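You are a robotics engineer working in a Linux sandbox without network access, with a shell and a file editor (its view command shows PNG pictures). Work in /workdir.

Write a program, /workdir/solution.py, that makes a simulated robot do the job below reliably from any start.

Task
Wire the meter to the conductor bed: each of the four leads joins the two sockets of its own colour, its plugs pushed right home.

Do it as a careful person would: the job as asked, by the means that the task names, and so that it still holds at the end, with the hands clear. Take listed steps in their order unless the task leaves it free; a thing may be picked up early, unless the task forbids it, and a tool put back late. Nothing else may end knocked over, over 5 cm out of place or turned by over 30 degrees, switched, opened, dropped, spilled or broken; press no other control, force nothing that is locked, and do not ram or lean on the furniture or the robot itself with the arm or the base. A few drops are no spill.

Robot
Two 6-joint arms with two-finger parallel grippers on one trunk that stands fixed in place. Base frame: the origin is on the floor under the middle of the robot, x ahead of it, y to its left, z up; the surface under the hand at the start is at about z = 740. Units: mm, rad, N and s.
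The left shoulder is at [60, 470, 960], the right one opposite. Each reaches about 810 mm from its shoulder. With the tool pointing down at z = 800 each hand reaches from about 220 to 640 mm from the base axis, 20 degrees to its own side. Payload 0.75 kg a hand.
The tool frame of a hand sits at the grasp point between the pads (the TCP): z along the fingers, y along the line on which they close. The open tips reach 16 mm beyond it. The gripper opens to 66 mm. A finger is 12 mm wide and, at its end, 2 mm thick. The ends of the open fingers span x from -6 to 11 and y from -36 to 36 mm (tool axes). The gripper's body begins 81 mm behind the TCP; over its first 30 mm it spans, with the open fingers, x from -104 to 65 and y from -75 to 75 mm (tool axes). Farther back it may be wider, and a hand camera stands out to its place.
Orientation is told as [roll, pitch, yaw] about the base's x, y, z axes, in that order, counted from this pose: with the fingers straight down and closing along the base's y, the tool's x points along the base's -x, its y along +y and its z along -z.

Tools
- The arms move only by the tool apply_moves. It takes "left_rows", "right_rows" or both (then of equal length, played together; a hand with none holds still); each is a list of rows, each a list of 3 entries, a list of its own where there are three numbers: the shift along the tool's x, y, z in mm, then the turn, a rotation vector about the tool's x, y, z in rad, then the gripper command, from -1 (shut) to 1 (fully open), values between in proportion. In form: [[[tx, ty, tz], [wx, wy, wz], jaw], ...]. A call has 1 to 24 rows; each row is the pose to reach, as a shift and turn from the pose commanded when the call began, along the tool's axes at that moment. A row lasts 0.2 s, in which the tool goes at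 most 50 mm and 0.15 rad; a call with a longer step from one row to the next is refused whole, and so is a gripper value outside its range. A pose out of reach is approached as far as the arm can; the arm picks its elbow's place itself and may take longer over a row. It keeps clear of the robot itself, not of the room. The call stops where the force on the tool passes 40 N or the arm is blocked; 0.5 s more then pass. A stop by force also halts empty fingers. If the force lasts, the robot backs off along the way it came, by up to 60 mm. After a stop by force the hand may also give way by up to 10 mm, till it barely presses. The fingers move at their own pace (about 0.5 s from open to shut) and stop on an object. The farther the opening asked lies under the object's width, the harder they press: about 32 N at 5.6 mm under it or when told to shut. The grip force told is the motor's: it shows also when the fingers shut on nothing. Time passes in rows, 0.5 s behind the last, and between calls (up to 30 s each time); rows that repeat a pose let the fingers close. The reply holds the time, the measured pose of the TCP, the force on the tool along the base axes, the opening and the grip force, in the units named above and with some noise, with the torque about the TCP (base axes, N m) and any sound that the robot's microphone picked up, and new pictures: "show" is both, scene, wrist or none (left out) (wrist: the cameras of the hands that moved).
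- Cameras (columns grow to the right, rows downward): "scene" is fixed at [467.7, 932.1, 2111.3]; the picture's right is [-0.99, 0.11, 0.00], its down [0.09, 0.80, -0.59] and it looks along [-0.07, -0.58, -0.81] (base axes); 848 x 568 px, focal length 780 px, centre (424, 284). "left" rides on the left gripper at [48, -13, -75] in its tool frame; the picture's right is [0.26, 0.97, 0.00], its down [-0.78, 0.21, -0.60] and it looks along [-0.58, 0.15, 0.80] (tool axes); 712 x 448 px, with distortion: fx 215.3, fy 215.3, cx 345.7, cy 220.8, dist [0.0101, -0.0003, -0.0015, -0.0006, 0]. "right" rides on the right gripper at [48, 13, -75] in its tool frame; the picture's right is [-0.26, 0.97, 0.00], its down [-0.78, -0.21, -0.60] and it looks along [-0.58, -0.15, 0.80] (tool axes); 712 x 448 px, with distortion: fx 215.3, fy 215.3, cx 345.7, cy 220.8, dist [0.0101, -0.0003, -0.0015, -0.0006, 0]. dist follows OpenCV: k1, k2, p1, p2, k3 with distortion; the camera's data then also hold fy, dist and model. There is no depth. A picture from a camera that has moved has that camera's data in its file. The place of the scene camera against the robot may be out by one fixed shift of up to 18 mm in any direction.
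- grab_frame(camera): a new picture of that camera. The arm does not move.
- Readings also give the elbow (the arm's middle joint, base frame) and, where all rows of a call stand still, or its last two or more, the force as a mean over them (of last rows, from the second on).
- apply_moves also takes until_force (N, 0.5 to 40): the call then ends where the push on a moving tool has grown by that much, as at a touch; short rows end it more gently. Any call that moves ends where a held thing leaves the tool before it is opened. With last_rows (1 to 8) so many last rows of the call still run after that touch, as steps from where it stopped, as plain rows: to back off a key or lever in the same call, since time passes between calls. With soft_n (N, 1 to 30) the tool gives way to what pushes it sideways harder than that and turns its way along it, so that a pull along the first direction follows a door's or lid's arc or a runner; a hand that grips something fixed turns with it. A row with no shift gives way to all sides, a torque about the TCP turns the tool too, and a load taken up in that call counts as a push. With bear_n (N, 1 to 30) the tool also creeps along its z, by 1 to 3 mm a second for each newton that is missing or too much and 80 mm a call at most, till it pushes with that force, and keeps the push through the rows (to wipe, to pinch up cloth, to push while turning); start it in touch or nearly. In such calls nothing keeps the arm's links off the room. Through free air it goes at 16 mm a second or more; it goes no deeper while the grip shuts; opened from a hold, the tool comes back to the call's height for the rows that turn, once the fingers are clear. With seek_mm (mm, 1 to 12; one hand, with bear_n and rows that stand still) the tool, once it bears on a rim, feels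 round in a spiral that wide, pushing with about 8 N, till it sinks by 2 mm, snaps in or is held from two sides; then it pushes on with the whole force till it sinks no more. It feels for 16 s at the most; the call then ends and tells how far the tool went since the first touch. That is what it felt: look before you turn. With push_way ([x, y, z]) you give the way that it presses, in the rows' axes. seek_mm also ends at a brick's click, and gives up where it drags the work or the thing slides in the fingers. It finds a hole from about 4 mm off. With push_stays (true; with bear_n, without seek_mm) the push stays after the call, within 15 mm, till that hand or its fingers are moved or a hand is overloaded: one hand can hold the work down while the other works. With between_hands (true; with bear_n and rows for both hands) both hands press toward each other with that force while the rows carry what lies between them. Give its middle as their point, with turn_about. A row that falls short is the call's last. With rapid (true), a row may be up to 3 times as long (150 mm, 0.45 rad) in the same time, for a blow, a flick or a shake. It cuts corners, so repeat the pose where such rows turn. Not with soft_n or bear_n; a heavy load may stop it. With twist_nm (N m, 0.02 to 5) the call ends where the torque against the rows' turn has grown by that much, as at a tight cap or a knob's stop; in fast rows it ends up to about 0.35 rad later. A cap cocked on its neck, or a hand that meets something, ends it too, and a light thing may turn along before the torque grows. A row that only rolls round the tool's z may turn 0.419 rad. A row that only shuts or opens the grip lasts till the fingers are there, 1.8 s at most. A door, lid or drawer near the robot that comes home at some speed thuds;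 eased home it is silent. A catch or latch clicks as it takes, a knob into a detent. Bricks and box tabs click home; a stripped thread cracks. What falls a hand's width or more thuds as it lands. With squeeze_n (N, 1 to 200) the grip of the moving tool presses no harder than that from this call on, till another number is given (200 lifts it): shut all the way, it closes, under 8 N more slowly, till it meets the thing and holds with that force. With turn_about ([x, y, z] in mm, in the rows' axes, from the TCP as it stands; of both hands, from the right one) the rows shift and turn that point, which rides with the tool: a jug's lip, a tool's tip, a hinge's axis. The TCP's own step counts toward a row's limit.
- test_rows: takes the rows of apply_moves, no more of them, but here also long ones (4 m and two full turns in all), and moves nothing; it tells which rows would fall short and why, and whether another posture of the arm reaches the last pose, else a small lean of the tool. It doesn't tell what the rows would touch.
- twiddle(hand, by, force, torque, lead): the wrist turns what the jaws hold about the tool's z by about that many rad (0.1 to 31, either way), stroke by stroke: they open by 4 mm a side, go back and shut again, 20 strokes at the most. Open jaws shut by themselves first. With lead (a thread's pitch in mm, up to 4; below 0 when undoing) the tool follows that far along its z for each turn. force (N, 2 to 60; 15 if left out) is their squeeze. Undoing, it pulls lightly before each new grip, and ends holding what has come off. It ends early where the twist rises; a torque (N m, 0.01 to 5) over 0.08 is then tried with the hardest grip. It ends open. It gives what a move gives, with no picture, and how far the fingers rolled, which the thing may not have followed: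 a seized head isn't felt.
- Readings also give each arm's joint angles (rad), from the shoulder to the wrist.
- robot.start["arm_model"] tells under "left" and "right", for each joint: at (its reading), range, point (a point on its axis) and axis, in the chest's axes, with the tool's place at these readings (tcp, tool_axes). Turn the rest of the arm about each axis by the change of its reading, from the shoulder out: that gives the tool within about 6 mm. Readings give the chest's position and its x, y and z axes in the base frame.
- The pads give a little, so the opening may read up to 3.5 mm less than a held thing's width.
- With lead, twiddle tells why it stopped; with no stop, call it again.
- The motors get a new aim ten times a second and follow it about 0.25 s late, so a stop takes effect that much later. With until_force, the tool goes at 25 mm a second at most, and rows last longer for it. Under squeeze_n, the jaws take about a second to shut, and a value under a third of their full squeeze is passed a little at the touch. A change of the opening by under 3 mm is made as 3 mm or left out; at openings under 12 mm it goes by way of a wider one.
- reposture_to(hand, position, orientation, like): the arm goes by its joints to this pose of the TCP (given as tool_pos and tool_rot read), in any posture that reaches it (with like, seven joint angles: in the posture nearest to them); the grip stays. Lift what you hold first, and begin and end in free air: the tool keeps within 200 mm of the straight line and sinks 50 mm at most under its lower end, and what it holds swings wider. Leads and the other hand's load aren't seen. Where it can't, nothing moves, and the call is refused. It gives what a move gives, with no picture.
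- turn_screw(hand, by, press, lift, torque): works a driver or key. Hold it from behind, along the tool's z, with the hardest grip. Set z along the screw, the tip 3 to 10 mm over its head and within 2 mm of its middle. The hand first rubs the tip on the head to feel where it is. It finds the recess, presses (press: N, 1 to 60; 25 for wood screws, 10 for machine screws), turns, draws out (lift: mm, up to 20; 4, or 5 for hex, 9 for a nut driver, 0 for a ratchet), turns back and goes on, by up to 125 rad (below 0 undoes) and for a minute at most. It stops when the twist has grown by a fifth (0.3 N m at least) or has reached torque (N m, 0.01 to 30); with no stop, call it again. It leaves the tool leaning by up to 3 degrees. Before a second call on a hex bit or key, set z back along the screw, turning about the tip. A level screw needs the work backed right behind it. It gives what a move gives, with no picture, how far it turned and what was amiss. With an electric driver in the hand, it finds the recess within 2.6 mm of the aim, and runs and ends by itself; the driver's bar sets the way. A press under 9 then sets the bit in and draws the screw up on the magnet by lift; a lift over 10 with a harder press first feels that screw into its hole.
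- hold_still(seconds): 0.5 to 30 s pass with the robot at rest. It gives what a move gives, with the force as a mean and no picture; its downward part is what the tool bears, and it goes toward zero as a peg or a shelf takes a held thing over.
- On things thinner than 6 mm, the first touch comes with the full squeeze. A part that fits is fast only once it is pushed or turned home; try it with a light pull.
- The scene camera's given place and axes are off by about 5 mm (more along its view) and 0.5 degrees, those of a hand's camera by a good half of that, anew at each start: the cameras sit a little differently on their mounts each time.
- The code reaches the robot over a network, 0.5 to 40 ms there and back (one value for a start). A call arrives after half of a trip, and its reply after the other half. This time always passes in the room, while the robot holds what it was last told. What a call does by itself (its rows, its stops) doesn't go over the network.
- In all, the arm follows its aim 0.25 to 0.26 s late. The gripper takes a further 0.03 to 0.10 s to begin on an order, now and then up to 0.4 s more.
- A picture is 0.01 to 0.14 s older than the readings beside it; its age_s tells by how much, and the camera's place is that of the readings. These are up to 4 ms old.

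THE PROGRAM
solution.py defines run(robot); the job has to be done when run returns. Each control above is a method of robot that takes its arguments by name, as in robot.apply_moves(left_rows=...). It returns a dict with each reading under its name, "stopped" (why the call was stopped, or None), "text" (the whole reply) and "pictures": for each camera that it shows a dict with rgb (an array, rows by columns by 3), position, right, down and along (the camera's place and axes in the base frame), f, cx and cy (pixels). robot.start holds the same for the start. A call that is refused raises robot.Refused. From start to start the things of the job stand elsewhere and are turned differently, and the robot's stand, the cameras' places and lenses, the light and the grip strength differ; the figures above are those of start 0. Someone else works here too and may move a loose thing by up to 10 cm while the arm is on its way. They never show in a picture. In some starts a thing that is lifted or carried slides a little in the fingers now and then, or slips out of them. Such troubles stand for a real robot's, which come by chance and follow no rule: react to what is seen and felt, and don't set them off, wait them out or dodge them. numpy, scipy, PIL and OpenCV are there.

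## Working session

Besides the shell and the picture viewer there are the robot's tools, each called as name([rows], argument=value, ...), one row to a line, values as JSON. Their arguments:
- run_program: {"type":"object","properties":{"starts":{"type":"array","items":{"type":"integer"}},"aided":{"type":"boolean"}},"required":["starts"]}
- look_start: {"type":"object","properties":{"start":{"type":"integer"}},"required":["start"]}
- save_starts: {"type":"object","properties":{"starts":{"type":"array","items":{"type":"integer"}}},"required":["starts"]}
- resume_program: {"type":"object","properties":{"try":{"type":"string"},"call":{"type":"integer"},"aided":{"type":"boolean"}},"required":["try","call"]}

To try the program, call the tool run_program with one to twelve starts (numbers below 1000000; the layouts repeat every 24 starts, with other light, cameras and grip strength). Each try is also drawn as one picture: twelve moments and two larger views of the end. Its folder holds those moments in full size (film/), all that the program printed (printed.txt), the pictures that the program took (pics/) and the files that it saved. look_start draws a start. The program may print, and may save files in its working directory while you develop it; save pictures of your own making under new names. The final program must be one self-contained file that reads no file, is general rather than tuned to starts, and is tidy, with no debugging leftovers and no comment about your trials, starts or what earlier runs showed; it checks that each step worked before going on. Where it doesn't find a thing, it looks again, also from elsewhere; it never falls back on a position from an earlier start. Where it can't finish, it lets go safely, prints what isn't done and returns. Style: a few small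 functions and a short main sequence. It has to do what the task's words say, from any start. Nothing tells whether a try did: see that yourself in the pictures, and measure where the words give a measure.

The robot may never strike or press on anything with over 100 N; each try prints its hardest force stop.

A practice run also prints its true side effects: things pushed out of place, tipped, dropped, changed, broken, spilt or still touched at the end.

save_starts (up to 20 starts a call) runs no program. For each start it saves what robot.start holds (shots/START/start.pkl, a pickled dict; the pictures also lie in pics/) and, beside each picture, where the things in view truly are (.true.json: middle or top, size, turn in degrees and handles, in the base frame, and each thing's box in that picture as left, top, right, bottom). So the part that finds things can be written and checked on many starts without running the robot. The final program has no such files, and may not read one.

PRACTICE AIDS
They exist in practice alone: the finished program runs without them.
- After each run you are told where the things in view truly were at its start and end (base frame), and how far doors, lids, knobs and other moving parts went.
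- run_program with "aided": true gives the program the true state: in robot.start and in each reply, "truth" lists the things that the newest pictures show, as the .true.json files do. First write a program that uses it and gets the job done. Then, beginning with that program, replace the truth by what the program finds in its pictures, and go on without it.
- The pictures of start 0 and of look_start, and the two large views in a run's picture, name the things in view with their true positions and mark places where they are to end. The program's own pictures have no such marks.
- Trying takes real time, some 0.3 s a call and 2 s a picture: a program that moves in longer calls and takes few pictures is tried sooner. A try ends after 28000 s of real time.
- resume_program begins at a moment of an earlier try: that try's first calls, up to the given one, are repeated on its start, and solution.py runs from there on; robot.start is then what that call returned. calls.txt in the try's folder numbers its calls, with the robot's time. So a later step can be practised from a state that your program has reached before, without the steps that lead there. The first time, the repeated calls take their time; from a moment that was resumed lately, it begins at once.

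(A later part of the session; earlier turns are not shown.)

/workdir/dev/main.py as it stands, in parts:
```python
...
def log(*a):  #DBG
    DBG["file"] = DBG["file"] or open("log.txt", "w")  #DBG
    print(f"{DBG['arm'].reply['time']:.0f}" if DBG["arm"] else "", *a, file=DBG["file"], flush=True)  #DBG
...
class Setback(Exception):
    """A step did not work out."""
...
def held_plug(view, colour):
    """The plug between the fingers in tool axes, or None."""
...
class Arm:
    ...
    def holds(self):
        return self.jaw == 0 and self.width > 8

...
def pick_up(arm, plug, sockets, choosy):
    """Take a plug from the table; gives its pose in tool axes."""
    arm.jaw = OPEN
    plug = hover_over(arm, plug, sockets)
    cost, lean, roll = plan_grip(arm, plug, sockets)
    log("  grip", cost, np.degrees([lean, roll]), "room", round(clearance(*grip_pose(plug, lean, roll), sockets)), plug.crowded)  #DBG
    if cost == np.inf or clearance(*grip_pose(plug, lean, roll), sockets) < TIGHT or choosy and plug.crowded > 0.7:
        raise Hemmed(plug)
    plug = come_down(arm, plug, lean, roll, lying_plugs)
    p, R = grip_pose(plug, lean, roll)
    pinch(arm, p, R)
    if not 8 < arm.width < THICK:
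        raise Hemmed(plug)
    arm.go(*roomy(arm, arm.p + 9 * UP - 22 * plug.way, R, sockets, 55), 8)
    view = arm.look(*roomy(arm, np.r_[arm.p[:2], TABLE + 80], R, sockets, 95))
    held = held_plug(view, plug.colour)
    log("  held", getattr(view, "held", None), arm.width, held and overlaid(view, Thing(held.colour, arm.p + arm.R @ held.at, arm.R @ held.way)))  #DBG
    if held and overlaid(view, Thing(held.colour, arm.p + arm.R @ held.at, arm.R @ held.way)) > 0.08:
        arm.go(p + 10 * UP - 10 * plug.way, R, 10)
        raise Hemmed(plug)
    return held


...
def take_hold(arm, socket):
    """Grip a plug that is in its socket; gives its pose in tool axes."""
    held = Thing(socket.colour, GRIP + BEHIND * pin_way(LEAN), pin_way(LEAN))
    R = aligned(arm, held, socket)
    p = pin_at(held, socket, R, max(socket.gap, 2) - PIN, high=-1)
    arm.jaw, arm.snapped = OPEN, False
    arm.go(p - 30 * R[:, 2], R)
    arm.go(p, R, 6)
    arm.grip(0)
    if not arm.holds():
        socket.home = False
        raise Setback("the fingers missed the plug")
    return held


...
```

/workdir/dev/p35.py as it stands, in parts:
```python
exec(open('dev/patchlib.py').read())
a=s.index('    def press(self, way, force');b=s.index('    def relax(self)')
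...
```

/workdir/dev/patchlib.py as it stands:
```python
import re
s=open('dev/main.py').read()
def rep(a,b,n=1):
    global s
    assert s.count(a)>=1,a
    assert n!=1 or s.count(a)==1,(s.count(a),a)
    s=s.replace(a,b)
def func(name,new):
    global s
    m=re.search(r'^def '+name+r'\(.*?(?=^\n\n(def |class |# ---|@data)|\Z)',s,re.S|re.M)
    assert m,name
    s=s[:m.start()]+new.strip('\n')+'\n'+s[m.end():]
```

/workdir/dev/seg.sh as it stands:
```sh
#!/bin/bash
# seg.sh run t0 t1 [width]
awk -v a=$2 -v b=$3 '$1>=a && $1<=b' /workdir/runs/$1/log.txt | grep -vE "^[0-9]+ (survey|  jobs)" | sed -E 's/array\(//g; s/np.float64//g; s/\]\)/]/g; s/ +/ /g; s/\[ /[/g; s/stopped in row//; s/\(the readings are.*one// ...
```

```bash
cd /workdir; dev/seg.sh 048_start98 325 410 200; ls runs | sed 's/_.*//' | uniq -c | tr '\n' ' '; grep -h "SETBACK" runs/04*/log.txt | sed 's/^[0-9]* //' | sort | uniq -c; grep -h "STOP" runs/04*/log.txt | grep -v force | sed 's/^[0-9]* //; s/row [0-9]*//; s/\[.*//' | cut -c1-90 | sort | uniq -c
```

```text
329 STATE [('blu', 398, 16, 746), ('blu', 448, 37, 746), ('red', 517, 330, 782), ('red', 517, 75, 782), ('bla', 517, -75, 782), ('bla', 517, -330, 782), ('yel', 244, -99, 746), ('yel', 297, -88, 746)]
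329 JOB left blue [457.41 46.6 746.2 ] -> [528.49 -17.84 779.78]
338 again 60 [([466.56, 42.6 , 744.64], -67, [1. , 1. , 0. , 1.32]), ([413.15, 20.72, 742.01], -95, [0.98, 0.86, 0. , 1.3 ])] ([448.0, 37.0, 746.0], 90, 21.0)
338 grip 48.68 [22. 0.] room -1 0.0
338 HEMMED
343 piece 72 [(34, [442.45, 82.11, 746.2 ], [0.38, -0.92, -0. ], [0.76, 0.1 ], (0.38))]
349 again 24 [([411.44, 129.53, 746.2 ], 112, [1. , 1.5]), ([424.45, 98.11, 746.2 ], -68, [1. , 1.26]), ([417.44, 115.53, 746.2 ], 112, [1. , 0.5]), ([430.45, 84.11, 746.2 ], -68, [1. , 0.5])] ([448.0
350 again 24 [([425.44, 97.53, 746.2 ], 112, [1. , 0.68]), ([438.45, 66.11, 746.2 ], -68, [1. , 0.87]), ([403.95, 108.82, 746.2 ], 90, [1. , 0.02]), ([403.95, 74.82, 746.2 ], -90, [1. , 0.02])] ([448.
351 down 2.5 [0.68 0.31 -1.74] [1.1, -0.6, 5.8]
352 down 5.5 [0.88 0.31 -1.74] [-6.6, 5.1, 10.6]
355 shut [7.38 3.71 -2.14] 3.3 12.1
355 tug [466.56 42.6 744.64] [426.72 94.79 757.64] 66.93 [317.04 135.43 830. ] [317.04 135.43 765.64]
359 STOP  6 (left hand): the force on the tool passed its limit at 40 N  [388.9 145.1 863.1]
359 SETBACK the move was stopped
370 STATE [('blu', 402, 29, 747), ('blu', 424, 56, 746), ('red', 517, 330, 782), ('red', 516, 75, 782), ('bla', 517, -75, 782), ('bla', 517, -330, 782), ('yel', 244, -99, 746), ('yel', 297, -88, 746)]
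370 JOB left blue [409.93 38.53 746.2 ] -> [528.49 -17.84 779.78]
376 again 60 [([426.72, 53.79, 744.5 ], -74, [0.98, 0.93, 0. , 1.33]), ([402.94, 26.96, 742.51], -82, [1. , 0.88, 0. , 1.23])] ([402.0, 29.0, 747.0], 90, 10.0)
376 grip 0.0 [22. 0.] room 27 0.0
378 again 24 [([402.77, 26.18, 744.52], -82, [1. , 0.94, 0. , 1.33]), ([426.09, 52.67, 746.11], -73, [0.98, 0.91, 0. , 1.23])] ([402.0, 29.0, 747.0], 90, 10.0)
380 down 2.5 [-0.32 -0.58 0.12] [-7.7, 9.5, 8.1]
382 shut [3.18 -1.08 -0.28] 11.6 31.9
385 held [17.04 0.82 -0.56 0.02 0.01 0.96 0.73] 11.6 0.0
394 sight 45 0 ring [528.74 -17.33 781.32] [0. 0. -0.] [1. 0.58 -0.12] tip-ring [-45.16 -1.84 0.47] [-0. 0.05 0. ] ([482.0, -11.0, 746.0], 90, -106.0)
394 held [16.21 -0.07 -0.36 0.01 -0. 0.96 0.69] 11.6
395 sight 20 0 ring [529.61 -18.5 778.99] [0. 0. -0.] [0.81 0.41 -0.04] tip-ring [-20.1 1.17 4.24] [0. 0.05 0. ] ([481.0, -24.0, 787.0], 89, 89.0)
403 enter [0. -0.5] [0.78 -0.7 0.51] [2.45 -0.54 -0.23] [4.82 -0.65 -0.15] [6.99 -0.8 0.29] [-20.8, 7.7, -0.9] ([508.0, -24.0, 783.0], 87, 86.0)
407 press 22 1 -0.2 [502.1 -15.8 788.4] [-11.0, -5.8, 1.8] None ([510.0, -25.0, 783.0], 86, 87.0)
      1 002       1 004       1 005       2 006       1 007      12 008       1 009       1 010       1 011       1 012       1 013       1 014       1 015       1 016       1 017       1 018       4 019       4 020       4 021       4 022       8 023      12 024      12 025      12 026      12 027      12 028       1 029       1 030       1 031       1 032       1 033       1 034       1 035      12 036       1 037       1 038       8 039       1 040       1 041       8 042       1 043       1 044       1 045      12 046       1 047      12 048      12 049       2 SETBACK no piece of the cord can be gripped
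      2 SETBACK the fingers missed the cord
      7 SETBACK the move was stopped
      1 SETBACK the place is out of reach
     11 SETBACK the plug has shifted in the fingers
      4 SETBACK the plug is not where it was seen
      2 SETBACK the thing was lost from sight
      3 STOP stopped in  (left hand): the held thing left the tool; the commanded pose is now the 
      1 STOP stopped in  (right hand): the held thing left the tool; the commanded pose is now the
```

```bash
cd /workdir; cat > dev/p36.py <<'EOF'
exec(open('dev/patchlib.py').read())
rep('''    held = held_plug(view, plug.colour)
    log("  held", getattr(view, "held", None), arm.width, held and overlaid''', '''    if not arm.holds():
        raise Setback("the plug has slipped from the fingers")
    held = held_plug(view, plug.colour)
    log("  held", getattr(view, "held", None), arm.width, held and overlaid''')
open('dev/main.py','w').write(s)
EOF
python3 dev/p36.py; diff dev/main.py dev/main_049.py; cat dev/build.py; python3 dev/build.py final; wc -l solution.py; awk 'length>120' solution.py; grep -nE "DBG|log\(|truth|pickle|dbg|open\(" solution.py; python3 - <<'EOF'
import ast,re
src=open('/workdir/solution.py').read()
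t=ast.parse(src)
names=[n.name for n in ast.walk(t) if isinstance(n,(ast.FunctionDef,ast.ClassDef))]
names+=[x.id for n in t.body if isinstance(n,ast.Assign) for tt in n.targets for x in ast.walk(tt) if isinstance(x,ast.Name)]
print([n for n in names if len(re.findall(r'\b'+n+r'\b',src))<2])
print(sorted(((n.end_lineno-n.lineno+1,n.name) for n in ast.walk(t) if isinstance(n,ast.FunctionDef)),reverse=True)[:10], len(names))
EOF
python3 -m pyflakes solution.py 2>&1 | head
```

```text
958,959d957
<     if not arm.holds():
<         raise Setback("the plug has slipped from the fingers")
import sys
s=open('/workdir/dev/main.py').read()
if 'final' in sys.argv: s=''.join(l for l in s.splitlines(True) if not l.rstrip().endswith('#DBG'))
open('/workdir/solution.py','w').write(s)
1310 solution.py
283:        tint = -0.35 * np.log(0.02 - tint)  # sets the plug off against its own shadow
['run']
[(28, 'enter'), (26, 'send'), (23, 'lying_plugs'), (23, 'fit'), (22, 'fill_sockets'), (21, 'seated_plug'), (21, 'pick_up'), (20, 'tug'), (20, 'held_plug'), (19, 'inspect')] 160
python3.13: No module named pyflakes
```

run_program(starts=[119,120,121,122,123,124,125,126,127,128,129,130], aided=false)

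```text
start 119: the program ran to its end; ended at 738 s after 351 calls; force stops 2, the hardest at 40 N; side effects: none; picture: runs/050_start119/film.png
truly, at the start (base frame, mm): blue meter lead middle [368.0, 273.0, 743.0]; blue banana plug middle [390.0, 112.0, 746.0], turned 19.0 degrees; blue banana plug middle [447.0, 135.0, 746.0], turned 24.0 degrees; red meter lead middle [352.0, 296.0, 745.0]; red banana plug middle [273.0, 157.0, 746.0], turned -17.0 degrees; red banana plug middle [320.0, 142.0, 746.0], turned -106.0 degrees; black meter lead middle [305.0, -250.0, 743.0]; black banana plug middle [359.0, -100.0, 746.0], turned -75.0 degrees; black banana plug middle [406.0, -127.0, 746.0], turned -162.0 degrees; yellow meter lead middle [272.0, -140.0, 743.0]; yellow banana plug middle [315.0, 13.0, 746.0], turned -90.0 degrees; yellow banana plug middle [364.0, -10.0, 746.0], turned -55.0 degrees
truly, at the end (base frame, mm): blue meter lead middle [448.0, -49.0, 782.0]; blue banana plug middle [517.0, -230.0, 782.0], turned 90.0 degrees; blue banana plug middle [517.0, -25.0, 782.0], turned 91.0 degrees; red meter lead middle [435.0, 158.0, 775.0]; red banana plug middle [517.0, 330.0, 782.0], turned -91.0 degrees; red banana plug middle [517.0, 75.0, 782.0], turned 98.0 degrees; black meter lead middle [377.0, -207.0, 756.0]; black banana plug middle [517.0, -75.0, 782.0], turned -92.0 degrees; black banana plug middle [517.0, -330.0, 782.0], turned 93.0 degrees; yellow meter lead middle [371.0, 129.0, 756.0]; yellow banana plug middle [517.0, 230.0, 782.0], turned 90.0 degrees; yellow banana plug middle [517.0, 25.0, 782.0], turned 107.0 degrees

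start 120: the program ran to its end; ended at 923 s after 454 calls; force stops 5, the hardest at 40 N; side effects: none; picture: runs/050_start120/film.png
truly, at the start (base frame, mm): blue meter lead middle [406.0, 169.0, 743.0]; blue banana plug middle [389.0, 11.0, 746.0], turned 97.0 degrees; blue banana plug middle [443.0, 14.0, 746.0], turned 143.0 degrees; red meter lead middle [227.0, 230.0, 743.0]; red banana plug middle [222.0, 70.0, 746.0], turned 69.0 degrees; red banana plug middle [276.0, 78.0, 746.0], turned 89.0 degrees; black meter lead middle [337.0, -323.0, 744.0]; black banana plug middle [412.0, -182.0, 746.0], turned 54.0 degrees; black banana plug middle [453.0, -215.0, 746.0], turned -171.0 degrees; yellow meter lead middle [335.0, -230.0, 744.0]; yellow banana plug middle [249.0, -94.0, 746.0], turned -153.0 degrees; yellow banana plug middle [300.0, -77.0, 746.0], turned -158.0 degrees
truly, at the end (base frame, mm): blue meter lead middle [390.0, -123.0, 756.0]; blue banana plug middle [517.0, -25.0, 782.0], turned -94.0 degrees; blue banana plug middle [517.0, -230.0, 782.0], turned 92.0 degrees; red meter lead middle [377.0, 200.0, 755.0]; red banana plug middle [517.0, 75.0, 782.0], turned -118.0 degrees; red banana plug middle [517.0, 330.0, 782.0], turned 104.0 degrees; black meter lead middle [378.0, -205.0, 755.0]; black banana plug middle [517.0, -75.0, 782.0], turned 104.0 degrees; black banana plug middle [517.0, -330.0, 782.0], turned 92.0 degrees; yellow meter lead middle [389.0, 125.0, 757.0]; yellow banana plug middle [517.0, 25.0, 782.0], turned -91.0 degrees; yellow banana plug middle [517.0, 230.0, 782.0], turned 113.0 degrees

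start 121: the program ran to its end; ended at 1248 s after 617 calls; force stops 17, the hardest at 55 N; side effects: none; picture: runs/050_start121/film.png
truly, at the start (base frame, mm): blue meter lead middle [289.0, 219.0, 747.0]; blue banana plug middle [351.0, 75.0, 746.0], turned -44.0 degrees; blue banana plug middle [396.0, 104.0, 746.0], turned 179.0 degrees; red meter lead middle [333.0, 288.0, 743.0]; red banana plug middle [246.0, 155.0, 746.0], turned 38.0 degrees; red banana plug middle [295.0, 134.0, 746.0], turned 131.0 degrees; black meter lead middle [433.0, -275.0, 743.0]; black banana plug middle [353.0, -148.0, 746.0], turned -3.0 degrees; black banana plug middle [397.0, -117.0, 746.0], turned -102.0 degrees; yellow meter lead middle [234.0, -146.0, 743.0]; yellow banana plug middle [247.0, 13.0, 746.0], turned -78.0 degrees; yellow banana plug middle [299.0, -1.0, 746.0], turned -44.0 degrees
truly, at the end (base frame, mm): blue meter lead middle [324.0, -60.0, 762.0]; blue banana plug middle [467.0, -180.0, 782.0], turned -91.0 degrees; blue banana plug middle [467.0, 25.0, 782.0], turned -103.0 degrees; red meter lead middle [366.0, 239.0, 780.0]; red banana plug middle [467.0, 380.0, 782.0], turned -91.0 degrees; red banana plug middle [467.0, 125.0, 782.0], turned -102.0 degrees; black meter lead middle [328.0, -143.0, 756.0]; black banana plug middle [467.0, -25.0, 782.0], turned 90.0 degrees; black banana plug middle [467.0, -280.0, 782.0], turned 91.0 degrees; yellow meter lead middle [333.0, 138.0, 758.0]; yellow banana plug middle [467.0, 280.0, 782.0], turned -100.0 degrees; yellow banana plug middle [467.0, 75.0, 782.0], turned -114.0 degrees

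start 122: the program ran to its end; ended at 1140 s after 525 calls; force stops 2, the hardest at 40 N; side effects: none; picture: runs/050_start122/film.png
truly, at the start (base frame, mm): blue meter lead middle [362.0, 174.0, 743.0]; blue banana plug middle [391.0, 19.0, 746.0], turned 3.0 degrees; blue banana plug middle [444.0, 35.0, 746.0], turned 110.0 degrees; red meter lead middle [310.0, 139.0, 743.0]; red banana plug middle [230.0, 1.0, 746.0], turned -19.0 degrees; red banana plug middle [280.0, -16.0, 746.0], turned -13.0 degrees; black meter lead middle [419.0, -278.0, 743.0]; black banana plug middle [360.0, -130.0, 746.0], turned -33.0 degrees; black banana plug middle [412.0, -119.0, 746.0], turned -121.0 degrees; yellow meter lead middle [303.0, -247.0, 743.0]; yellow banana plug middle [244.0, -99.0, 746.0], turned -52.0 degrees; yellow banana plug middle [297.0, -88.0, 746.0], turned -18.0 degrees
truly, at the end (base frame, mm): blue meter lead middle [371.0, -114.0, 760.0]; blue banana plug middle [517.0, -230.0, 782.0], turned -90.0 degrees; blue banana plug middle [517.0, -25.0, 782.0], turned -91.0 degrees; red meter lead middle [381.0, 196.0, 773.0]; red banana plug middle [517.0, 330.0, 782.0], turned -93.0 degrees; red banana plug middle [517.0, 75.0, 782.0], turned 99.0 degrees; black meter lead middle [389.0, -165.0, 759.0]; black banana plug middle [517.0, -75.0, 782.0], turned 3.0 degrees; black banana plug middle [517.0, -330.0, 782.0], turned 102.0 degrees; yellow meter lead middle [433.0, 60.0, 770.0]; yellow banana plug middle [517.0, 25.0, 782.0], turned -90.0 degrees; yellow banana plug middle [517.0, 230.0, 782.0], turned 90.0 degrees

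start 123: the program ran to its end; ended at 824 s after 398 calls; force stops 1, the hardest at 40 N; side effects: none; picture: runs/050_start123/film.png
truly, at the start (base frame, mm): blue meter lead middle [401.0, 284.0, 743.0]; blue banana plug middle [460.0, 128.0, 746.0], turned 86.0 degrees; blue banana plug middle [502.0, 172.0, 746.0], turned 45.0 degrees; red meter lead middle [387.0, 348.0, 744.0]; red banana plug middle [393.0, 189.0, 746.0], turned -78.0 degrees; red banana plug middle [432.0, 197.0, 746.0], turned -162.0 degrees; black meter lead middle [361.0, -154.0, 743.0]; black banana plug middle [369.0, 9.0, 746.0], turned -69.0 degrees; black banana plug middle [418.0, -15.0, 746.0], turned -169.0 degrees; yellow meter lead middle [278.0, -336.0, 743.0]; yellow banana plug middle [271.0, -177.0, 746.0], turned -71.0 degrees; yellow banana plug middle [324.0, -184.0, 746.0], turned 179.0 degrees
truly, at the end (base frame, mm): blue meter lead middle [395.0, -124.0, 757.0]; blue banana plug middle [517.0, -25.0, 782.0], turned 91.0 degrees; blue banana plug middle [517.0, -230.0, 782.0], turned -95.0 degrees; red meter lead middle [402.0, 203.0, 755.0]; red banana plug middle [517.0, 330.0, 782.0], turned -91.0 degrees; red banana plug middle [517.0, 75.0, 782.0], turned -92.0 degrees; black meter lead middle [479.0, -234.0, 757.0]; black banana plug middle [517.0, -330.0, 782.0], turned 91.0 degrees; black banana plug middle [517.0, -75.0, 782.0], turned -96.0 degrees; yellow meter lead middle [390.0, 125.0, 757.0]; yellow banana plug middle [517.0, 25.0, 782.0], turned 88.0 degrees; yellow banana plug middle [517.0, 230.0, 782.0], turned -132.0 degrees

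start 124: the program ran to its end; ended at 862 s after 415 calls; force stops 1, the hardest at 40 N; side effects: none; picture: runs/050_start124/film.png
truly, at the start (base frame, mm): blue meter lead middle [402.0, 112.0, 743.0]; blue banana plug middle [378.0, -46.0, 746.0], turned 95.0 degrees; blue banana plug middle [432.0, -45.0, 746.0], turned 140.0 degrees; red meter lead middle [252.0, 223.0, 743.0]; red banana plug middle [299.0, 71.0, 746.0], turned 113.0 degrees; red banana plug middle [347.0, 95.0, 746.0], turned 105.0 degrees; black meter lead middle [415.0, -274.0, 743.0]; black banana plug middle [372.0, -124.0, 746.0], turned -165.0 degrees; black banana plug middle [424.0, -112.0, 746.0], turned -17.0 degrees; yellow meter lead middle [359.0, -335.0, 743.0]; yellow banana plug middle [264.0, -207.0, 746.0], turned -96.0 degrees; yellow banana plug middle [312.0, -184.0, 746.0], turned 114.0 degrees
truly, at the end (base frame, mm): blue meter lead middle [380.0, -172.0, 756.0]; blue banana plug middle [517.0, -280.0, 782.0], turned -102.0 degrees; blue banana plug middle [517.0, -75.0, 782.0], turned 90.0 degrees; red meter lead middle [378.0, 147.0, 754.0]; red banana plug middle [517.0, 25.0, 782.0], turned 92.0 degrees; red banana plug middle [517.0, 280.0, 782.0], turned 90.0 degrees; black meter lead middle [405.0, -216.0, 760.0]; black banana plug middle [517.0, -125.0, 782.0], turned -90.0 degrees; black banana plug middle [517.0, -380.0, 782.0], turned 94.0 degrees; yellow meter lead middle [435.0, 2.0, 767.0]; yellow banana plug middle [517.0, -25.0, 782.0], turned -93.0 degrees; yellow banana plug middle [517.0, 180.0, 782.0], turned 102.0 degrees

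start 125: the program ran to its end; ended at 852 s after 408 calls; force stops 2, the hardest at 40 N; side effects: none; picture: runs/050_start125/film.png
truly, at the start (base frame, mm): blue meter lead middle [409.0, 288.0, 743.0]; blue banana plug middle [441.0, 132.0, 746.0], turned 115.0 degrees; blue banana plug middle [491.0, 152.0, 746.0], turned 161.0 degrees; red meter lead middle [343.0, 135.0, 743.0]; red banana plug middle [267.0, -5.0, 746.0], turned 63.0 degrees; red banana plug middle [318.0, -22.0, 746.0], turned 59.0 degrees; black meter lead middle [465.0, -328.0, 743.0]; black banana plug middle [384.0, -197.0, 746.0], turned 14.0 degrees; black banana plug middle [430.0, -170.0, 746.0], turned -101.0 degrees; yellow meter lead middle [350.0, -196.0, 743.0]; yellow banana plug middle [372.0, -54.0, 746.0], turned -35.0 degrees; yellow banana plug middle [426.0, -53.0, 746.0], turned -120.0 degrees
truly, at the end (base frame, mm): blue meter lead middle [389.0, -170.0, 757.0]; blue banana plug middle [517.0, -75.0, 782.0], turned 118.0 degrees; blue banana plug middle [517.0, -280.0, 782.0], turned 96.0 degrees; red meter lead middle [407.0, 154.0, 757.0]; red banana plug middle [517.0, 280.0, 782.0], turned -91.0 degrees; red banana plug middle [517.0, 25.0, 782.0], turned 104.0 degrees; black meter lead middle [378.0, -244.0, 754.0]; black banana plug middle [517.0, -125.0, 782.0], turned 110.0 degrees; black banana plug middle [517.0, -380.0, 782.0], turned 92.0 degrees; yellow meter lead middle [390.0, 76.0, 757.0]; yellow banana plug middle [517.0, -25.0, 782.0], turned -94.0 degrees; yellow banana plug middle [517.0, 180.0, 782.0], turned -90.0 degrees

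start 126: the program ran to its end; ended at 850 s after 418 calls; force stops 3, the hardest at 40 N; side effects: none; picture: runs/050_start126/film.png
truly, at the start (base frame, mm): blue meter lead middle [369.0, 154.0, 743.0]; blue banana plug middle [345.0, -6.0, 746.0], turned 44.0 degrees; blue banana plug middle [395.0, 13.0, 746.0], turned -173.0 degrees; red meter lead middle [393.0, 325.0, 743.0]; red banana plug middle [342.0, 174.0, 746.0], turned 172.0 degrees; red banana plug middle [395.0, 166.0, 746.0], turned 96.0 degrees; black meter lead middle [484.0, -193.0, 743.0]; black banana plug middle [412.0, -68.0, 746.0], turned 15.0 degrees; black banana plug middle [454.0, -33.0, 746.0], turned -108.0 degrees; yellow meter lead middle [249.0, -266.0, 743.0]; yellow banana plug middle [242.0, -107.0, 746.0], turned -71.0 degrees; yellow banana plug middle [296.0, -114.0, 746.0], turned -37.0 degrees
truly, at the end (base frame, mm): blue meter lead middle [391.0, -131.0, 757.0]; blue banana plug middle [517.0, -25.0, 782.0], turned 90.0 degrees; blue banana plug middle [517.0, -230.0, 782.0], turned 127.0 degrees; red meter lead middle [377.0, 200.0, 754.0]; red banana plug middle [517.0, 75.0, 782.0], turned 97.0 degrees; red banana plug middle [517.0, 330.0, 782.0], turned -88.0 degrees; black meter lead middle [477.0, -145.0, 784.0]; black banana plug middle [517.0, -75.0, 782.0], turned 90.0 degrees; black banana plug middle [517.0, -330.0, 782.0], turned 90.0 degrees; yellow meter lead middle [444.0, 63.0, 771.0]; yellow banana plug middle [517.0, 25.0, 782.0], turned 93.0 degrees; yellow banana plug middle [517.0, 230.0, 782.0], turned 98.0 degrees

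start 127: the program ran to its end; ended at 638 s after 315 calls; force stops 1, the hardest at 40 N; side effects: none; picture: runs/050_start127/film.png
truly, at the start (base frame, mm): blue meter lead middle [382.0, 238.0, 743.0]; blue banana plug middle [378.0, 79.0, 746.0], turned 102.0 degrees; blue banana plug middle [431.0, 87.0, 746.0], turned 147.0 degrees; red meter lead middle [240.0, 301.0, 743.0]; red banana plug middle [246.0, 142.0, 746.0], turned 93.0 degrees; red banana plug middle [299.0, 153.0, 746.0], turned 90.0 degrees; black meter lead middle [395.0, -286.0, 743.0]; black banana plug middle [398.0, -127.0, 746.0], turned -56.0 degrees; black banana plug middle [451.0, -137.0, 746.0], turned -144.0 degrees; yellow meter lead middle [276.0, -152.0, 743.0]; yellow banana plug middle [333.0, -4.0, 746.0], turned -95.0 degrees; yellow banana plug middle [379.0, -31.0, 746.0], turned -61.0 degrees
truly, at the end (base frame, mm): blue meter lead middle [399.0, -70.0, 757.0]; blue banana plug middle [517.0, -230.0, 782.0], turned 102.0 degrees; blue banana plug middle [517.0, -25.0, 782.0], turned 90.0 degrees; red meter lead middle [396.0, 205.0, 757.0]; red banana plug middle [517.0, 330.0, 782.0], turned -90.0 degrees; red banana plug middle [517.0, 75.0, 782.0], turned -161.0 degrees; black meter lead middle [377.0, -206.0, 755.0]; black banana plug middle [517.0, -75.0, 782.0], turned 94.0 degrees; black banana plug middle [517.0, -330.0, 782.0], turned 92.0 degrees; yellow meter lead middle [405.0, 98.0, 757.0]; yellow banana plug middle [517.0, 25.0, 782.0], turned -90.0 degrees; yellow banana plug middle [517.0, 230.0, 782.0], turned -133.0 degrees

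start 128: the program ran to its end; ended at 841 s after 390 calls; force stops 1, the hardest at 40 N; side effects: none; picture: runs/050_start128/film.png
truly, at the start (base frame, mm): blue meter lead middle [335.0, 156.0, 743.0]; blue banana plug middle [390.0, 7.0, 746.0], turned 106.0 degrees; blue banana plug middle [439.0, 34.0, 746.0], turned 130.0 degrees; red meter lead middle [331.0, 214.0, 745.0]; red banana plug middle [255.0, 70.0, 746.0], turned -108.0 degrees; red banana plug middle [298.0, 64.0, 746.0], turned -112.0 degrees; black meter lead middle [488.0, -305.0, 743.0]; black banana plug middle [454.0, -163.0, 746.0], turned 20.0 degrees; black banana plug middle [505.0, -144.0, 746.0], turned -151.0 degrees; yellow meter lead middle [348.0, -280.0, 743.0]; yellow banana plug middle [256.0, -151.0, 746.0], turned -38.0 degrees; yellow banana plug middle [304.0, -127.0, 746.0], turned -4.0 degrees
truly, at the end (base frame, mm): blue meter lead middle [371.0, -124.0, 756.0]; blue banana plug middle [517.0, -230.0, 782.0], turned -105.0 degrees; blue banana plug middle [517.0, -25.0, 782.0], turned 90.0 degrees; red meter lead middle [405.0, 205.0, 755.0]; red banana plug middle [517.0, 330.0, 782.0], turned -92.0 degrees; red banana plug middle [517.0, 75.0, 782.0], turned 96.0 degrees; black meter lead middle [378.0, -185.0, 756.0]; black banana plug middle [517.0, -75.0, 782.0], turned -98.0 degrees; black banana plug middle [517.0, -330.0, 782.0], turned -90.0 degrees; yellow meter lead middle [378.0, 130.0, 771.0]; yellow banana plug middle [517.0, 25.0, 782.0], turned -91.0 degrees; yellow banana plug middle [517.0, 230.0, 782.0], turned -90.0 degrees

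start 129: the program ran to its end; ended at 927 s after 449 calls; force stops 6, the hardest at 40 N; side effects: none; picture: runs/050_start129/film.png
truly, at the start (base frame, mm): blue meter lead middle [500.0, 289.0, 743.0]; blue banana plug middle [450.0, 162.0, 746.0], turned -13.0 degrees; blue banana plug middle [492.0, 128.0, 746.0], turned 132.0 degrees; red meter lead middle [244.0, 251.0, 743.0]; red banana plug middle [253.0, 92.0, 746.0], turned 94.0 degrees; red banana plug middle [306.0, 104.0, 746.0], turned 91.0 degrees; black meter lead middle [483.0, -148.0, 743.0]; black banana plug middle [414.0, -16.0, 746.0], turned 2.0 degrees; black banana plug middle [460.0, 13.0, 746.0], turned -108.0 degrees; yellow meter lead middle [259.0, -225.0, 743.0]; yellow banana plug middle [237.0, -67.0, 746.0], turned -66.0 degrees; yellow banana plug middle [291.0, -69.0, 746.0], turned -32.0 degrees
truly, at the end (base frame, mm): blue meter lead middle [393.0, -114.0, 753.0]; blue banana plug middle [517.0, -25.0, 782.0], turned 90.0 degrees; blue banana plug middle [517.0, -230.0, 782.0], turned -103.0 degrees; red meter lead middle [399.0, 203.0, 756.0]; red banana plug middle [517.0, 330.0, 782.0], turned -107.0 degrees; red banana plug middle [517.0, 75.0, 782.0], turned -108.0 degrees; black meter lead middle [408.0, -207.0, 755.0]; black banana plug middle [517.0, -330.0, 782.0], turned 92.0 degrees; black banana plug middle [517.0, -75.0, 782.0], turned -106.0 degrees; yellow meter lead middle [391.0, 126.0, 755.0]; yellow banana plug middle [517.0, 25.0, 782.0], turned -92.0 degrees; yellow banana plug middle [517.0, 230.0, 782.0], turned -91.0 degrees

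start 130: the program ran to its end; ended at 750 s after 361 calls; force stops 1, the hardest at 51 N; side effects: none; picture: runs/050_start130/film.png
truly, at the start (base frame, mm): blue meter lead middle [345.0, 146.0, 743.0]; blue banana plug middle [325.0, -15.0, 746.0], turned 43.0 degrees; blue banana plug middle [374.0, 7.0, 746.0], turned 178.0 degrees; red meter lead middle [291.0, 216.0, 743.0]; red banana plug middle [243.0, 64.0, 746.0], turned 73.0 degrees; red banana plug middle [297.0, 57.0, 746.0], turned 69.0 degrees; black meter lead middle [410.0, -199.0, 743.0]; black banana plug middle [391.0, -90.0, 746.0], turned -9.0 degrees; black banana plug middle [433.0, -56.0, 746.0], turned -64.0 degrees; yellow meter lead middle [351.0, -313.0, 743.0]; yellow banana plug middle [331.0, -156.0, 746.0], turned -66.0 degrees; yellow banana plug middle [385.0, -158.0, 746.0], turned -17.0 degrees
truly, at the end (base frame, mm): blue meter lead middle [394.0, -86.0, 768.0]; blue banana plug middle [517.0, -230.0, 782.0], turned 90.0 degrees; blue banana plug middle [517.0, -25.0, 782.0], turned 90.0 degrees; red meter lead middle [384.0, 227.0, 755.0]; red banana plug middle [517.0, 75.0, 782.0], turned 92.0 degrees; red banana plug middle [517.0, 330.0, 782.0], turned -89.0 degrees; black meter lead middle [415.0, -138.0, 764.0]; black banana plug middle [517.0, -75.0, 782.0], turned 167.0 degrees; black banana plug middle [517.0, -330.0, 782.0], turned -92.0 degrees; yellow meter lead middle [416.0, 77.0, 765.0]; yellow banana plug middle [517.0, 230.0, 782.0], turned -90.0 degrees; yellow banana plug middle [517.0, 25.0, 782.0], turned -90.0 degrees
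```

```bash
cd /workdir; cp dev/main.py dev/main_050.py; cp solution.py dev/solution_050.py; cat runs/050_*/printed.txt | head; ls runs/050_start121; head -c 1500 runs/050_start121/calls.txt; for r in runs/050_*; do echo $r; grep -iE "stop" $r/calls.txt | cut -c1-200 | head -20; done
```

```text
calls.txt
film
film.png
pics
printed.txt
solution.py
1 3.0 s apply_moves
2 5.6 s apply_moves
3 7.1 s apply_moves
4 10.9 s apply_moves
5 13.3 s apply_moves
6 14.7 s apply_moves
7 16.1 s apply_moves
8 17.3 s apply_moves
9 18.7 s apply_moves
10 22.4 s apply_moves
11 24.7 s apply_moves
12 26.2 s apply_moves
13 29.5 s apply_moves
14 31.5 s apply_moves
15 32.9 s apply_moves
16 35.2 s apply_moves
17 37.0 s apply_moves
18 38.5 s apply_moves
19 40.9 s apply_moves
20 44.3 s apply_moves
21 45.8 s apply_moves
22 47.7 s apply_moves
23 50.5 s apply_moves
24 53.2 s apply_moves
25 54.7 s apply_moves
26 56.7 s apply_moves
27 65.1 s apply_moves
28 70.0 s apply_moves
29 71.8 s apply_moves
30 73.6 s apply_moves
31 74.4 s apply_moves
32 75.7 s apply_moves
33 77.2 s apply_moves
34 78.5 s apply_moves
35 83.8 s apply_moves
36 86.5 s apply_moves
37 87.9 s apply_moves
38 89.4 s apply_moves
39 90.8 s apply_moves
40 92.1 s apply_moves
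41 93.6 s apply_moves
42 95.1 s apply_moves
43 96.6 s apply_moves
44 100.5 s apply_moves
45 102.0 s apply_moves
46 103.0 s apply_moves
47 104.3 s apply_moves
48 106.0 s apply_moves
49 107.1 s apply_moves
50 110.8 s apply_moves
51 112.3 s apply_moves
52 114.2 s apply_moves
53 122.9 s apply_moves
54 124.4 s apply_moves
55 126.4 s apply_moves
56 127.3 s apply_moves
57 128.7 s apply_moves
58 130.0 s apply_moves
59 131.3 s apply_moves
60 135.5 s apply_moves
61 138.2 s apply_moves
62 139.5 s apply_moves
63 141.1 s apply_moves
64 142.5 s apply_moves
65 143.8 s apply_moves
66 145.4 s apply_moves
67 146.9 s apply_moves
68 148.4 s appruns/050_start119
runs/050_start120
runs/050_start121
runs/050_start122
runs/050_start123
runs/050_start124
runs/050_start125
runs/050_start126
runs/050_start127
runs/050_start128
runs/050_start129
runs/050_start130
```

View /workdir/runs/050_start121/film.png

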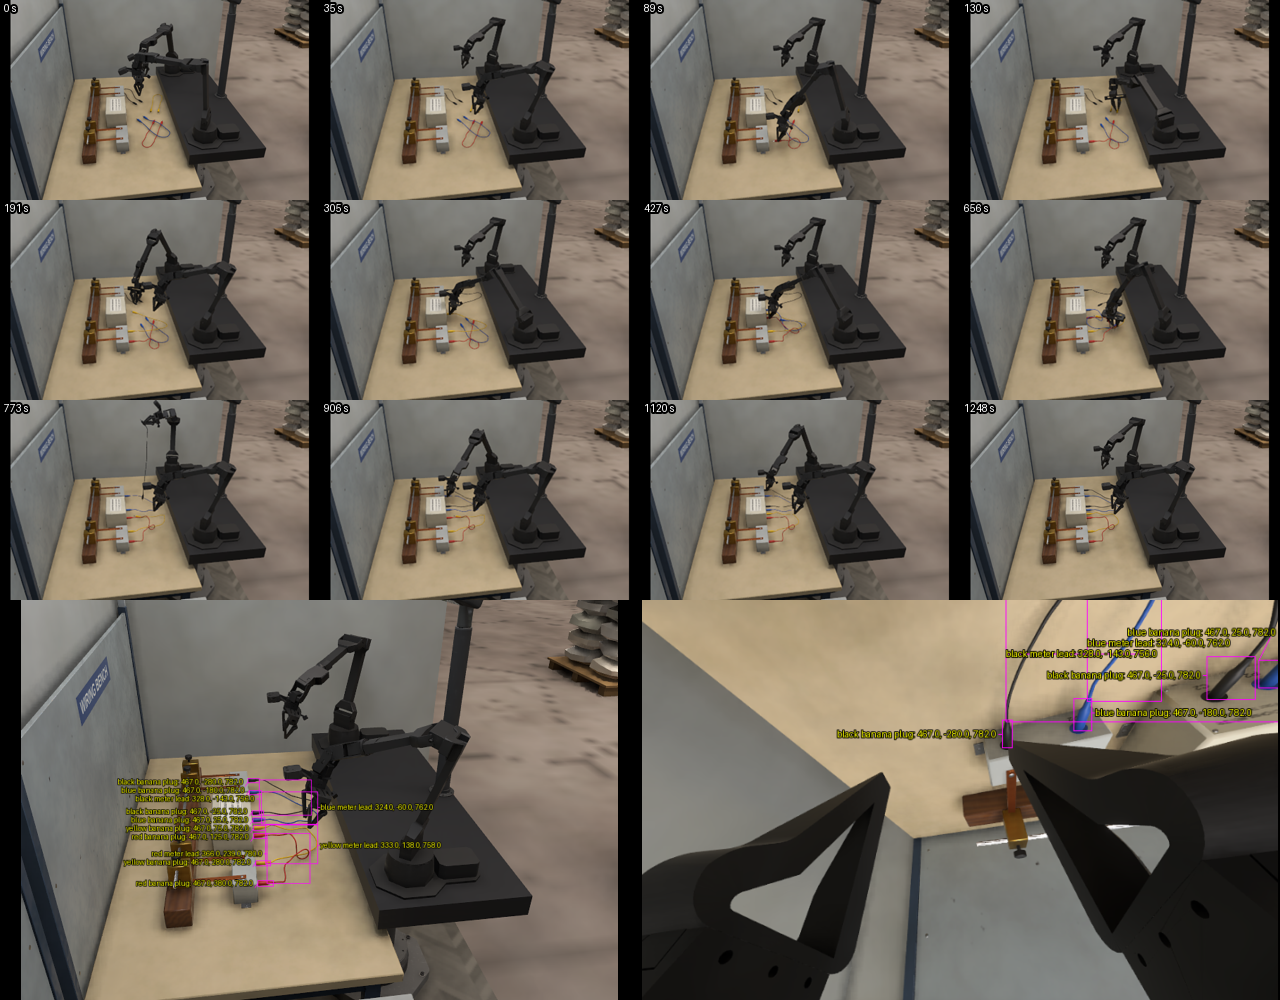

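```bash
cd /workdir; python3 dev/build.py; grep -c DBG solution.py
```

```text
58
```

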